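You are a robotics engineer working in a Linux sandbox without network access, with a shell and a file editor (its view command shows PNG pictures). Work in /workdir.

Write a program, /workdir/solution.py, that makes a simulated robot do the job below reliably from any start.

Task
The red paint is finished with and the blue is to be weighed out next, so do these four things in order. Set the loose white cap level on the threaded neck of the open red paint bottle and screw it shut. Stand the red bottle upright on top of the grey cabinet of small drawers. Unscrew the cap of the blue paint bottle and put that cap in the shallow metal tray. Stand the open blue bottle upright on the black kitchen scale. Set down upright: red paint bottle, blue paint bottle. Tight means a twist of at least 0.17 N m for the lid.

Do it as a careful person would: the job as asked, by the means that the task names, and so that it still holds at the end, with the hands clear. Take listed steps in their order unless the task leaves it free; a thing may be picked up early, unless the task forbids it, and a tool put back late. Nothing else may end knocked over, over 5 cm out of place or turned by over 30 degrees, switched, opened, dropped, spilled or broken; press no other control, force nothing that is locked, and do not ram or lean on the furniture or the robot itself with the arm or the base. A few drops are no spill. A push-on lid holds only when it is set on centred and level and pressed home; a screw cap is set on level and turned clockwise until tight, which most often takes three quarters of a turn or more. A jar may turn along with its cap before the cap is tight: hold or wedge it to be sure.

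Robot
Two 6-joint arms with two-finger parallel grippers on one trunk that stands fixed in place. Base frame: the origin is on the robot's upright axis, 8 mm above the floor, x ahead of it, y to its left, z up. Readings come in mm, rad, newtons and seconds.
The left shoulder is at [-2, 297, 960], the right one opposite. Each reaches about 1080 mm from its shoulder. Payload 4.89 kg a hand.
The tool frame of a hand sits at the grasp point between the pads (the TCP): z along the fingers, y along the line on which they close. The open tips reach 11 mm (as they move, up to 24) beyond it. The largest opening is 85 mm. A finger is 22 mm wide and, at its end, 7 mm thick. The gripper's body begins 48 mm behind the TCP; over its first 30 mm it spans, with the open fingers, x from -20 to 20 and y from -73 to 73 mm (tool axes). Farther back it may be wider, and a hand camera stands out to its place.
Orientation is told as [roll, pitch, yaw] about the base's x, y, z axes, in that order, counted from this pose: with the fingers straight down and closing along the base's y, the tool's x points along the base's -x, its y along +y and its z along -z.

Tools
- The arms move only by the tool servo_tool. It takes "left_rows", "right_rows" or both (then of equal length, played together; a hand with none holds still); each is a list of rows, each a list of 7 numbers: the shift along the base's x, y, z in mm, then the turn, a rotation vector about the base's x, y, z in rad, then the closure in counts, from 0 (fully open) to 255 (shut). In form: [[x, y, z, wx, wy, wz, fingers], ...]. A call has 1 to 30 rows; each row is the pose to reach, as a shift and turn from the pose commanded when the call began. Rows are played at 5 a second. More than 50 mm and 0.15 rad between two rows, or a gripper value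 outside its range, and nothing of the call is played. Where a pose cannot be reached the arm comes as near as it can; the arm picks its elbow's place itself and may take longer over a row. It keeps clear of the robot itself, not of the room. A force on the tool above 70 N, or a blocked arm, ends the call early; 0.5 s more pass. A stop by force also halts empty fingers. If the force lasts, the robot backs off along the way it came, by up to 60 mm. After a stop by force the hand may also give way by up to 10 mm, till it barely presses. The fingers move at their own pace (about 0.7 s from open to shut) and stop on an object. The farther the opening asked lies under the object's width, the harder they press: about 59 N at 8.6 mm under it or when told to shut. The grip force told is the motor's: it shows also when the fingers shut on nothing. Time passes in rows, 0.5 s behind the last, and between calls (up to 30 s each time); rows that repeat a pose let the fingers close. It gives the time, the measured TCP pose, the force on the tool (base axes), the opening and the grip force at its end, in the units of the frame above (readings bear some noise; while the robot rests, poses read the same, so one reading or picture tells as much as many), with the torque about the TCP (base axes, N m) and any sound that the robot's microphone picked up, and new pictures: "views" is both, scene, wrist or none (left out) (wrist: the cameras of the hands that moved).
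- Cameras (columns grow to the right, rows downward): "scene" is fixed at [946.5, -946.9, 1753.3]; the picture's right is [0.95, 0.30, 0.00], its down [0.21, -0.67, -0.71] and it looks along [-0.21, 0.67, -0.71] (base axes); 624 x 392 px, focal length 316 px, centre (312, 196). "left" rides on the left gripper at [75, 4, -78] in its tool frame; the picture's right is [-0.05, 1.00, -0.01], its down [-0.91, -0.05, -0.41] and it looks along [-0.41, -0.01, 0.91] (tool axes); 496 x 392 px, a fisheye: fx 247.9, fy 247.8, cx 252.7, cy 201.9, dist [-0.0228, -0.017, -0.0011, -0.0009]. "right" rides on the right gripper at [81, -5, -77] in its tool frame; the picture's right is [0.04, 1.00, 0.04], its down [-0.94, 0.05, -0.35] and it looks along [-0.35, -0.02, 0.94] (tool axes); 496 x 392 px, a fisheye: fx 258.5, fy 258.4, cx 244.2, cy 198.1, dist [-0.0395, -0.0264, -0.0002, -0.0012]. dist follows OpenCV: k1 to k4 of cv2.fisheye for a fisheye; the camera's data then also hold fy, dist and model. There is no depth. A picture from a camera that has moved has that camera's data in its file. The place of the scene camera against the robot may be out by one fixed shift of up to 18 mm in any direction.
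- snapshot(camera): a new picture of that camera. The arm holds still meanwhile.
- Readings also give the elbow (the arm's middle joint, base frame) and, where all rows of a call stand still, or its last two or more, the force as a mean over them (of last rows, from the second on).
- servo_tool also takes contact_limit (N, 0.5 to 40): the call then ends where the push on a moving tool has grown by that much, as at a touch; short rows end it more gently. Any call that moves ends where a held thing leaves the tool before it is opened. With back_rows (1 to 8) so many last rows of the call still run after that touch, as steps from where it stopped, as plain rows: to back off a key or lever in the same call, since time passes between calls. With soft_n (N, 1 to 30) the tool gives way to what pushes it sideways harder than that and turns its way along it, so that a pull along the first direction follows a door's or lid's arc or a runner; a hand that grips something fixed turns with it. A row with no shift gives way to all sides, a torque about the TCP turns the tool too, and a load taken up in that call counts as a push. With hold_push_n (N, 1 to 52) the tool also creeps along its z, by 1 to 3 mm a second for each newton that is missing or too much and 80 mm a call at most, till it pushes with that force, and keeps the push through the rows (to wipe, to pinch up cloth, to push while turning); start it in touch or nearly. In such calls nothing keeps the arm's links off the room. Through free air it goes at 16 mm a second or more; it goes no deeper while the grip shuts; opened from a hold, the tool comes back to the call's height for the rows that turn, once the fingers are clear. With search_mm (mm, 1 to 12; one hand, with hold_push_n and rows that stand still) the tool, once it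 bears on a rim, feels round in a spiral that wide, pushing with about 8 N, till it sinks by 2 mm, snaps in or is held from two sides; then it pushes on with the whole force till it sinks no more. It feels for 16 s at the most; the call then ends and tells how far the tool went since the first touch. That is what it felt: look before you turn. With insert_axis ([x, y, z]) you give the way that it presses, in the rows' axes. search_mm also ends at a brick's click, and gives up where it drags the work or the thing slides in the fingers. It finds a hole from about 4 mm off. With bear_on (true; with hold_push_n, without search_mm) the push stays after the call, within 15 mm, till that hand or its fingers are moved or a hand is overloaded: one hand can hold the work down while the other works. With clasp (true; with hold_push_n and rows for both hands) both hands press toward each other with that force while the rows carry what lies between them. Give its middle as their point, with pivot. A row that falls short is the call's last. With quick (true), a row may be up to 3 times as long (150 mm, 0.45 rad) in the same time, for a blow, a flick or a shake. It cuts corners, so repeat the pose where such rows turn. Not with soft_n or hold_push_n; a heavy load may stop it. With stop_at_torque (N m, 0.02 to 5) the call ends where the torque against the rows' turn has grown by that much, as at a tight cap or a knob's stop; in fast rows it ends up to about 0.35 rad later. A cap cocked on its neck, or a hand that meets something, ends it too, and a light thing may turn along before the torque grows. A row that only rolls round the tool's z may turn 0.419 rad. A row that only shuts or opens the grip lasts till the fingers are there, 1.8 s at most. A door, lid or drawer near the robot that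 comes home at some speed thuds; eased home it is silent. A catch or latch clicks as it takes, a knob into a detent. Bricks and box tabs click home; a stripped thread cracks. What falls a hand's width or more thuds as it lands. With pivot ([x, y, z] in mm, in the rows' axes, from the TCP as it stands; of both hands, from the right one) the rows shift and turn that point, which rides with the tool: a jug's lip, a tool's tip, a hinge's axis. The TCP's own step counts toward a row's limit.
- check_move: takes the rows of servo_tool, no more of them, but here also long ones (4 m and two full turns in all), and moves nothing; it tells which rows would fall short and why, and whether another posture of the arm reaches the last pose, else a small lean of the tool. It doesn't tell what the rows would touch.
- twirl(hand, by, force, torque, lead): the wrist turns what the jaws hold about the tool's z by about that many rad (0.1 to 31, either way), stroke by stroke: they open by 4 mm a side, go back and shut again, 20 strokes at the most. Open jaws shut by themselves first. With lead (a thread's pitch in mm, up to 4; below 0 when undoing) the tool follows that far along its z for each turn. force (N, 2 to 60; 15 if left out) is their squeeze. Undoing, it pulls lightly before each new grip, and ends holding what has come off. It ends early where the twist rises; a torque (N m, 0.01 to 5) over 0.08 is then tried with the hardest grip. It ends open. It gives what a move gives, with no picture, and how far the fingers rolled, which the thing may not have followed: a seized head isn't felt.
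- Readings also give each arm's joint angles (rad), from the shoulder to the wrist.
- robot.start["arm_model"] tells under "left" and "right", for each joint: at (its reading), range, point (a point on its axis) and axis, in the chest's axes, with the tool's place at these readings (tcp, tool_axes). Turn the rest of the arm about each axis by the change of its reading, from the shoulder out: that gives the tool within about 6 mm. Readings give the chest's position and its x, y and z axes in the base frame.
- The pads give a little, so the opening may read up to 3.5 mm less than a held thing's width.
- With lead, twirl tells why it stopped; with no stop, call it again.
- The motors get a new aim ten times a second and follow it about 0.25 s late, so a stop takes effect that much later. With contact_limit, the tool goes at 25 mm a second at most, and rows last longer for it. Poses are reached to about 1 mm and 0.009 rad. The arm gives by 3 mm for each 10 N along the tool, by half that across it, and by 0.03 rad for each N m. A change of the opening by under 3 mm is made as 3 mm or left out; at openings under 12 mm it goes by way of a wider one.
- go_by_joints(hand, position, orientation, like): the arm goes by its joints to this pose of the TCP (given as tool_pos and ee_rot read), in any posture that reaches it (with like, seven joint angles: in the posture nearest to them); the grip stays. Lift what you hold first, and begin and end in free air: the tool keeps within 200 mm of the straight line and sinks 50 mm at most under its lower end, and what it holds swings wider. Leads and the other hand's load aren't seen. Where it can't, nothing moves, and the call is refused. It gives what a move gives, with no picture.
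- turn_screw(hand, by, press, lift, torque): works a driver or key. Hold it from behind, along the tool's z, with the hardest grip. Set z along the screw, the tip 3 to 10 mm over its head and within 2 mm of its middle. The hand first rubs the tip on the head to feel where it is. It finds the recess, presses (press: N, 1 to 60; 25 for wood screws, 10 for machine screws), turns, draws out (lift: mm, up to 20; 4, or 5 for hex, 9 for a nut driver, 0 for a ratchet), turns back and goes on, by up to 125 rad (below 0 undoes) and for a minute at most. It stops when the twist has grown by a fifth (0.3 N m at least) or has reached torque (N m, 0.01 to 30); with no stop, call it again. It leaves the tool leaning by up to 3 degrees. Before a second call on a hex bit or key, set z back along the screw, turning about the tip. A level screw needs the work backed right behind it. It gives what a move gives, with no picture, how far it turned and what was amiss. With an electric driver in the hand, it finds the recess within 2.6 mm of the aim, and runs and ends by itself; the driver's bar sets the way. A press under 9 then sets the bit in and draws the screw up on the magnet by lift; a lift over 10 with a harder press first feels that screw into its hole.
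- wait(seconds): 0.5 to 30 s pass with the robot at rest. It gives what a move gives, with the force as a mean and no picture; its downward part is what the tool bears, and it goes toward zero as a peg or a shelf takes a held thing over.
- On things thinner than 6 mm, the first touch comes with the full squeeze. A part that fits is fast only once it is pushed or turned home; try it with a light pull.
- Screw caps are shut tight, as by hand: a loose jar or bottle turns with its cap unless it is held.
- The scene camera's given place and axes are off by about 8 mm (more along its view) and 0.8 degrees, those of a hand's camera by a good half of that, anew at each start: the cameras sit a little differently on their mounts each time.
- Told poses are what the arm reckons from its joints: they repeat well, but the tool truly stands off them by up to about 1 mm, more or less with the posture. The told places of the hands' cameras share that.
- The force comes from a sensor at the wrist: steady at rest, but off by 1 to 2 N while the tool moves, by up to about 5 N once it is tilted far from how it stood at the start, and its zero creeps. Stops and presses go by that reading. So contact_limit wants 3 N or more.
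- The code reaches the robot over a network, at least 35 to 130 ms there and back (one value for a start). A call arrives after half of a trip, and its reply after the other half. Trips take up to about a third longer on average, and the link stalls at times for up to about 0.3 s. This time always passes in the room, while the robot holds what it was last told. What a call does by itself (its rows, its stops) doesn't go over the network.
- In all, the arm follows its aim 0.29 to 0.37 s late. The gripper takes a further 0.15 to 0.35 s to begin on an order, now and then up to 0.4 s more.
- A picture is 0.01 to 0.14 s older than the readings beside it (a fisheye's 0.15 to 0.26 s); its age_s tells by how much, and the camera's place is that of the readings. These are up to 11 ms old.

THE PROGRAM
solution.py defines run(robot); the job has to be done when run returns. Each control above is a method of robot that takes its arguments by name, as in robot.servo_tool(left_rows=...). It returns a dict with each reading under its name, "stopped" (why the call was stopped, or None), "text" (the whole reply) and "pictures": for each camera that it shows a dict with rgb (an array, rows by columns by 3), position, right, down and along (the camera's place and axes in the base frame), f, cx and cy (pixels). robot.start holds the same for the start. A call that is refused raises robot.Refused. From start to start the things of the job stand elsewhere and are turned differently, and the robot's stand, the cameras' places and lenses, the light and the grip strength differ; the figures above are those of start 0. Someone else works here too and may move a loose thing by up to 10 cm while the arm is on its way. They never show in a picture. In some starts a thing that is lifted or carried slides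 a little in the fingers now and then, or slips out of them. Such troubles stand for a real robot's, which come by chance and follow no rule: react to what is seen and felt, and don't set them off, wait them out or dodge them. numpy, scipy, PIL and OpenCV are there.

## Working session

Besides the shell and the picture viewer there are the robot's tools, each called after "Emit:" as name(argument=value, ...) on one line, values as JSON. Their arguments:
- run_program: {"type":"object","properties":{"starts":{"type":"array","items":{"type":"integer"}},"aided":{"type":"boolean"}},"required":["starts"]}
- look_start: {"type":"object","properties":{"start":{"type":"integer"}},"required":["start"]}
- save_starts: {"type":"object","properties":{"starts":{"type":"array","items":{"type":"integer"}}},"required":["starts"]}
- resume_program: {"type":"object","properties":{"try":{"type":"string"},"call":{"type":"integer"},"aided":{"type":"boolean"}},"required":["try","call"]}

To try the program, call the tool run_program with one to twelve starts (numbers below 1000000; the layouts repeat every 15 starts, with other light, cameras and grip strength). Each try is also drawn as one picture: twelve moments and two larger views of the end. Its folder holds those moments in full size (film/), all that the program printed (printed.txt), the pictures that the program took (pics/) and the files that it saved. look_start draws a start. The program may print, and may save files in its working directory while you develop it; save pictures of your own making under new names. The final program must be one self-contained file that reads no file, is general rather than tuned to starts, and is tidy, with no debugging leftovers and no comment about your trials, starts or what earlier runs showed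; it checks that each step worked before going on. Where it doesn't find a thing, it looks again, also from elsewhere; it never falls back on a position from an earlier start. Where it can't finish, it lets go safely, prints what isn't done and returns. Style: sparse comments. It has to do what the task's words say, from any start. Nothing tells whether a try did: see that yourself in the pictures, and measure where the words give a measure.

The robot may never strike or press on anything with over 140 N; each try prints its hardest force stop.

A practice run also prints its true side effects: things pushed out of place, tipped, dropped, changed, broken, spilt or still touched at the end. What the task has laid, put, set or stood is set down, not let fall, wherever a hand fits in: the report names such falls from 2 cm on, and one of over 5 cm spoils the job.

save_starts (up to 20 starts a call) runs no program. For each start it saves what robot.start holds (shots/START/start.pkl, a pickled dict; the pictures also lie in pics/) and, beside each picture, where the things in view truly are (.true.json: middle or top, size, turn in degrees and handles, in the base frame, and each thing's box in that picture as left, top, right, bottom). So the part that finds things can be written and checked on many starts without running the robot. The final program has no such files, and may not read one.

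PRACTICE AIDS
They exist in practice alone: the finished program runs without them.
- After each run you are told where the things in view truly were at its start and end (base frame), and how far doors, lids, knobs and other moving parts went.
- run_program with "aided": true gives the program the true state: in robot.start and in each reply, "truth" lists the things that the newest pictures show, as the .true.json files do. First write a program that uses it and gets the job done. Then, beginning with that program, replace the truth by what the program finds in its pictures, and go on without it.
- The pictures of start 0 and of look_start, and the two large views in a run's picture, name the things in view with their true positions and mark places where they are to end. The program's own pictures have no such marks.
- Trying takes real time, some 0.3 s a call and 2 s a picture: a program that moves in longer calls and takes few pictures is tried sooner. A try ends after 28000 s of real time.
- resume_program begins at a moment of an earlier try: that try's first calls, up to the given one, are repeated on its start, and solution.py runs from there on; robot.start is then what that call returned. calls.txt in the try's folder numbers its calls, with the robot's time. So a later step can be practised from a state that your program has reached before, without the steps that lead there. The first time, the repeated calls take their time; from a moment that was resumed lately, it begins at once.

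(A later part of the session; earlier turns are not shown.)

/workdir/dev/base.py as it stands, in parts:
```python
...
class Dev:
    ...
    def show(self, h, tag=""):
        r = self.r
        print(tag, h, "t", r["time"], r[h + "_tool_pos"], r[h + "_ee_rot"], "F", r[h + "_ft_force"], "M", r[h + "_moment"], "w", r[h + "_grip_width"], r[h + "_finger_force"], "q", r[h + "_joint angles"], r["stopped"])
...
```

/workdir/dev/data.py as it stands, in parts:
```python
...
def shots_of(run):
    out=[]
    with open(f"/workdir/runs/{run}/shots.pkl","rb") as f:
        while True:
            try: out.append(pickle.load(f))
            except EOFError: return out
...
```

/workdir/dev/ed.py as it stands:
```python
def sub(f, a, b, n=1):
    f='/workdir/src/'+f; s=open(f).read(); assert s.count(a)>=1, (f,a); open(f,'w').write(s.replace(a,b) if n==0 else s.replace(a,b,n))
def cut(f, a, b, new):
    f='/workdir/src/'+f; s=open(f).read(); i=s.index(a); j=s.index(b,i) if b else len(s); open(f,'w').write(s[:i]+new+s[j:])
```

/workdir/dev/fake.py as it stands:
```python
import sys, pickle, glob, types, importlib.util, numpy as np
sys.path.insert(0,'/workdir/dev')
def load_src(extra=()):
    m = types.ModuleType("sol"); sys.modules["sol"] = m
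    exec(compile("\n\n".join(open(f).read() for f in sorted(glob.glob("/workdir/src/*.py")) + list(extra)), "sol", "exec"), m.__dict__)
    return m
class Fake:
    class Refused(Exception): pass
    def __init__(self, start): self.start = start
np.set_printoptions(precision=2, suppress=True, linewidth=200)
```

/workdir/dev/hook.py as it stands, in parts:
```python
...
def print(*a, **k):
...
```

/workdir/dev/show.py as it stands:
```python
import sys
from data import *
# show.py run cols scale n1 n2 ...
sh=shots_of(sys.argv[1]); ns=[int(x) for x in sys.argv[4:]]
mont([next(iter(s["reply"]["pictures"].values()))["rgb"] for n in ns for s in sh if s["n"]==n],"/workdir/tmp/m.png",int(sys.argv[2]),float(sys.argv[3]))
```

```bash
cd /workdir
./lg 017_start5 18 34 170; for s in 4 6 9; do echo == $s; grep "PRINT\|SHORT\|REFUSED\|truth held\|False \[" runs/017_start$s/log.txt | cut -c1-100; done
```

```text
18 t78 cap_red>locate>look_at>travel r 22  [ 522 -710 1014] w 85.2 gf 0 
19 t79 cap_red>locate>look_at>shoot r 1  [ 522 -710 1015] w 85.2 gf 0 
    spot red True [ 527.5 -699.5  807.4] 0.81
20 t82 cap_red>make_room>pick_bottle>hover>grip r 1  [ 522 -710 1015] w 56.4 gf 0 
21 t86 cap_red>make_room>pick_bottle>hover>travel r 14  [ 524 -730  993] w 56.4 gf 0 
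22 t89 cap_red>make_room>pick_bottle>hover>travel r 13  [ 527 -747  972] w 56.4 gf 0 
23 t90 cap_red>make_room>pick_bottle>hover>shoot r 1  [ 527 -747  972] w 56.4 gf 0 
    spot red True [ 527.1 -699.   807.4] 0.86
24 t93 cap_red>make_room>pick_bottle>reach_in>line r 6  [ 527 -725  928] w 56.4 gf 0 
25 t99 cap_red>make_room>pick_bottle>reach_in>feel r 30  [ 527 -699  874] w 56.4 gf 0 
26 t101 cap_red>make_room>pick_bottle>grip r 1  [ 527 -699  874] w 34.3 gf 16 
27 t102 cap_red>make_room>pick_bottle>take>line r 3  [ 527 -699  892] w 34.3 gf 16 
    truth held red paint bottle [ 8.  0. 17.] tilt 0
28 t105 cap_red>make_room>put_bottle>travel r 16  [ 476 -621  974] w 30.4 gf 0 STOP stopped in row 8 (right hand): the held thing left the tool; the commanded pose is now
    TEXT heard: thud
    truth red paint bottle [ 529. -649.  824.] tilt 90
PRINT cap_red: the right hand was stopped: stopped in row 8 (right hand): the held thing left the tool; the commanded pose is now the measured one
29 t106 recover>grip r 1  [ 476 -621  974] w 50.3 gf 0 
    truth red paint bottle [ 525. -646.  824.] tilt 90
30 t107 recover>let_go>rest_holder>travel l 1  [ 390  440 1150] w 70.4 gf 0 
31 t113 recover>overview>look_at>travel r 17  [ 490 -372 1176] w 50.3 gf 0 
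32 t114 recover>overview>look_at>shoot r 1  [ 490 -373 1176] w 50.3 gf 0 
33 t117 recover>overview>look_at>travel r 13  [ 502 -692 1176] w 50.3 gf 0 
34 t118 recover>overview>look_at>shoot r 1  [ 502 -692 1176] w 50.3 gf 0 
== 4
    truth held lid [ 1.  1. 17.] tilt 0
PRINT seat True [-0.3  0.  25.5]
    truth held red paint bottle [ 1.  0. 66.] tilt 0
PRINT searched [ 1.2 -0.5 16.2]
PRINT top over rim 3.5 98.5
    truth held red paint bottle [ 8. -0. 15.] tilt 0
    truth held lid [-11.  -0. -25.] tilt 0
    truth held blue paint bottle [ 7. -0. 15.] tilt 0
    truth held lid [ 1.  1. 18.] tilt 0
    truth held scrap tray [-4.  0. 65.] tilt 0
    truth held lid [-0.  1. 18.] tilt 18
PRINT tray still 0.45
    truth held scrap tray [10.  1. 26.] tilt 0
PRINT tray at 3.61 [11.8  0.3 -3.1]
    truth held lid [ 2.  1. 22.] tilt 0
PRINT scale still 0.51
PRINT Done.
== 6
    truth held red paint bottle [ 2.  1. 14.] tilt 0
    truth held red paint bottle [ 3. -0. 18.] tilt 0
    truth held lid [ 0. -1. 17.] tilt 0
    truth held red paint bottle [-1.  0. 65.] tilt 0
PRINT seat True [-0.2 -0.1 16.8]
PRINT top over rim 3.5 101.32
    truth held red paint bottle [ 9.  0. 11.] tilt 0
    truth held lid [-10.  -0. -28.] tilt 0
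    truth held lid [-0. -0. 19.] tilt 0
    truth held lid [-0.  0. 19.] tilt 12
    truth held scrap tray [29. -3. 55.] tilt 0
    truth held lid [ 0. -0. 19.] tilt 26
PRINT tray still 0.47
    truth held scrap tray [12. -3. 20.] tilt 0
PRINT tray at 6.59 [0.  0.4 0. ]
    truth held scrap tray [28. -3. 54.] tilt 0
    truth held scrap tray [28. 17. 54.] tilt 0
PRINT tray still 0.55
    truth held scrap tray [14. 17. 26.] tilt 0
PRINT tray at 13.39 [-0.5  0.4  0. ]
    truth held scrap tray [28. 18. 54.] tilt 0
    truth held scrap tray [ 9. 11. 63.] tilt 0
PRINT tray still 0.43
    truth held scrap tray [-4. 12. 34.] tilt 0
PRINT tray at 12.89 [-0.8  0.4  0. ]
    truth held scrap tray [-5. 16. 34.] tilt 0
    truth held lid [-1.  2. 31.] tilt 0
    spot scale False [ 879.6 -311.3  790.4] 0
    truth held blue paint bottle [ 6.  0. 12.] tilt 0
PRINT scale still 0.55
PRINT Done.
== 9
    truth held red paint bottle [ 8. -1. 15.] tilt 0
    truth held lid [ 1.  0. 18.] tilt 0
    truth held red paint bottle [ 1.  0. 66.] tilt 0
PRINT seat True [ 0.1 -0.2 15.7]
PRINT top over rim 3.7 98.47
    truth held red paint bottle [ 8. -0. 16.] tilt 0
    truth held lid [-11.  -1. -25.] tilt 0
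    truth held blue paint bottle [ 8. -1. 16.] tilt 0
    truth held lid [ 0. -0. 19.] tilt 0
    truth held lid [ 1. -0. 19.] tilt 21
    truth held scrap tray [-45.   9.  43.] tilt 0
    truth held lid [-0.  0. 19.] tilt 52
PRINT tray still 0.21
    truth held scrap tray [-13.  10.  17.] tilt 0
PRINT tray at 4.61 [ 0.   0.9 -3.1]
    truth held lid [-8. -1. 16.] tilt 90
PRINT scale still 0.45
PRINT Done.
```

```bash
cd /workdir/dev; python3 - <<'EOF'
from data import *
sh=shots_of("017_start5"); print([(s["n"],s["where"][-4:-2]) for s in sh if 28<s["n"]<62])
EOF
python3 show.py 017_start5 3 0.85 34 38 40
```

```text
[(32, ['overview', 'look_at']), (34, ['overview', 'look_at']), (36, ['overview', 'look_at']), (38, ['locate', 'look_at']), (40, ['locate', 'look_at']), (42, ['overview', 'look_at']), (44, ['overview', 'look_at']), (46, ['overview', 'look_at']), (48, ['locate', 'look_at']), (50, ['locate', 'look_at']), (53, ['overview', 'look_at']), (55, ['overview', 'look_at']), (57, ['overview', 'look_at']), (59, ['locate', 'look_at']), (61, ['locate', 'look_at'])]
```

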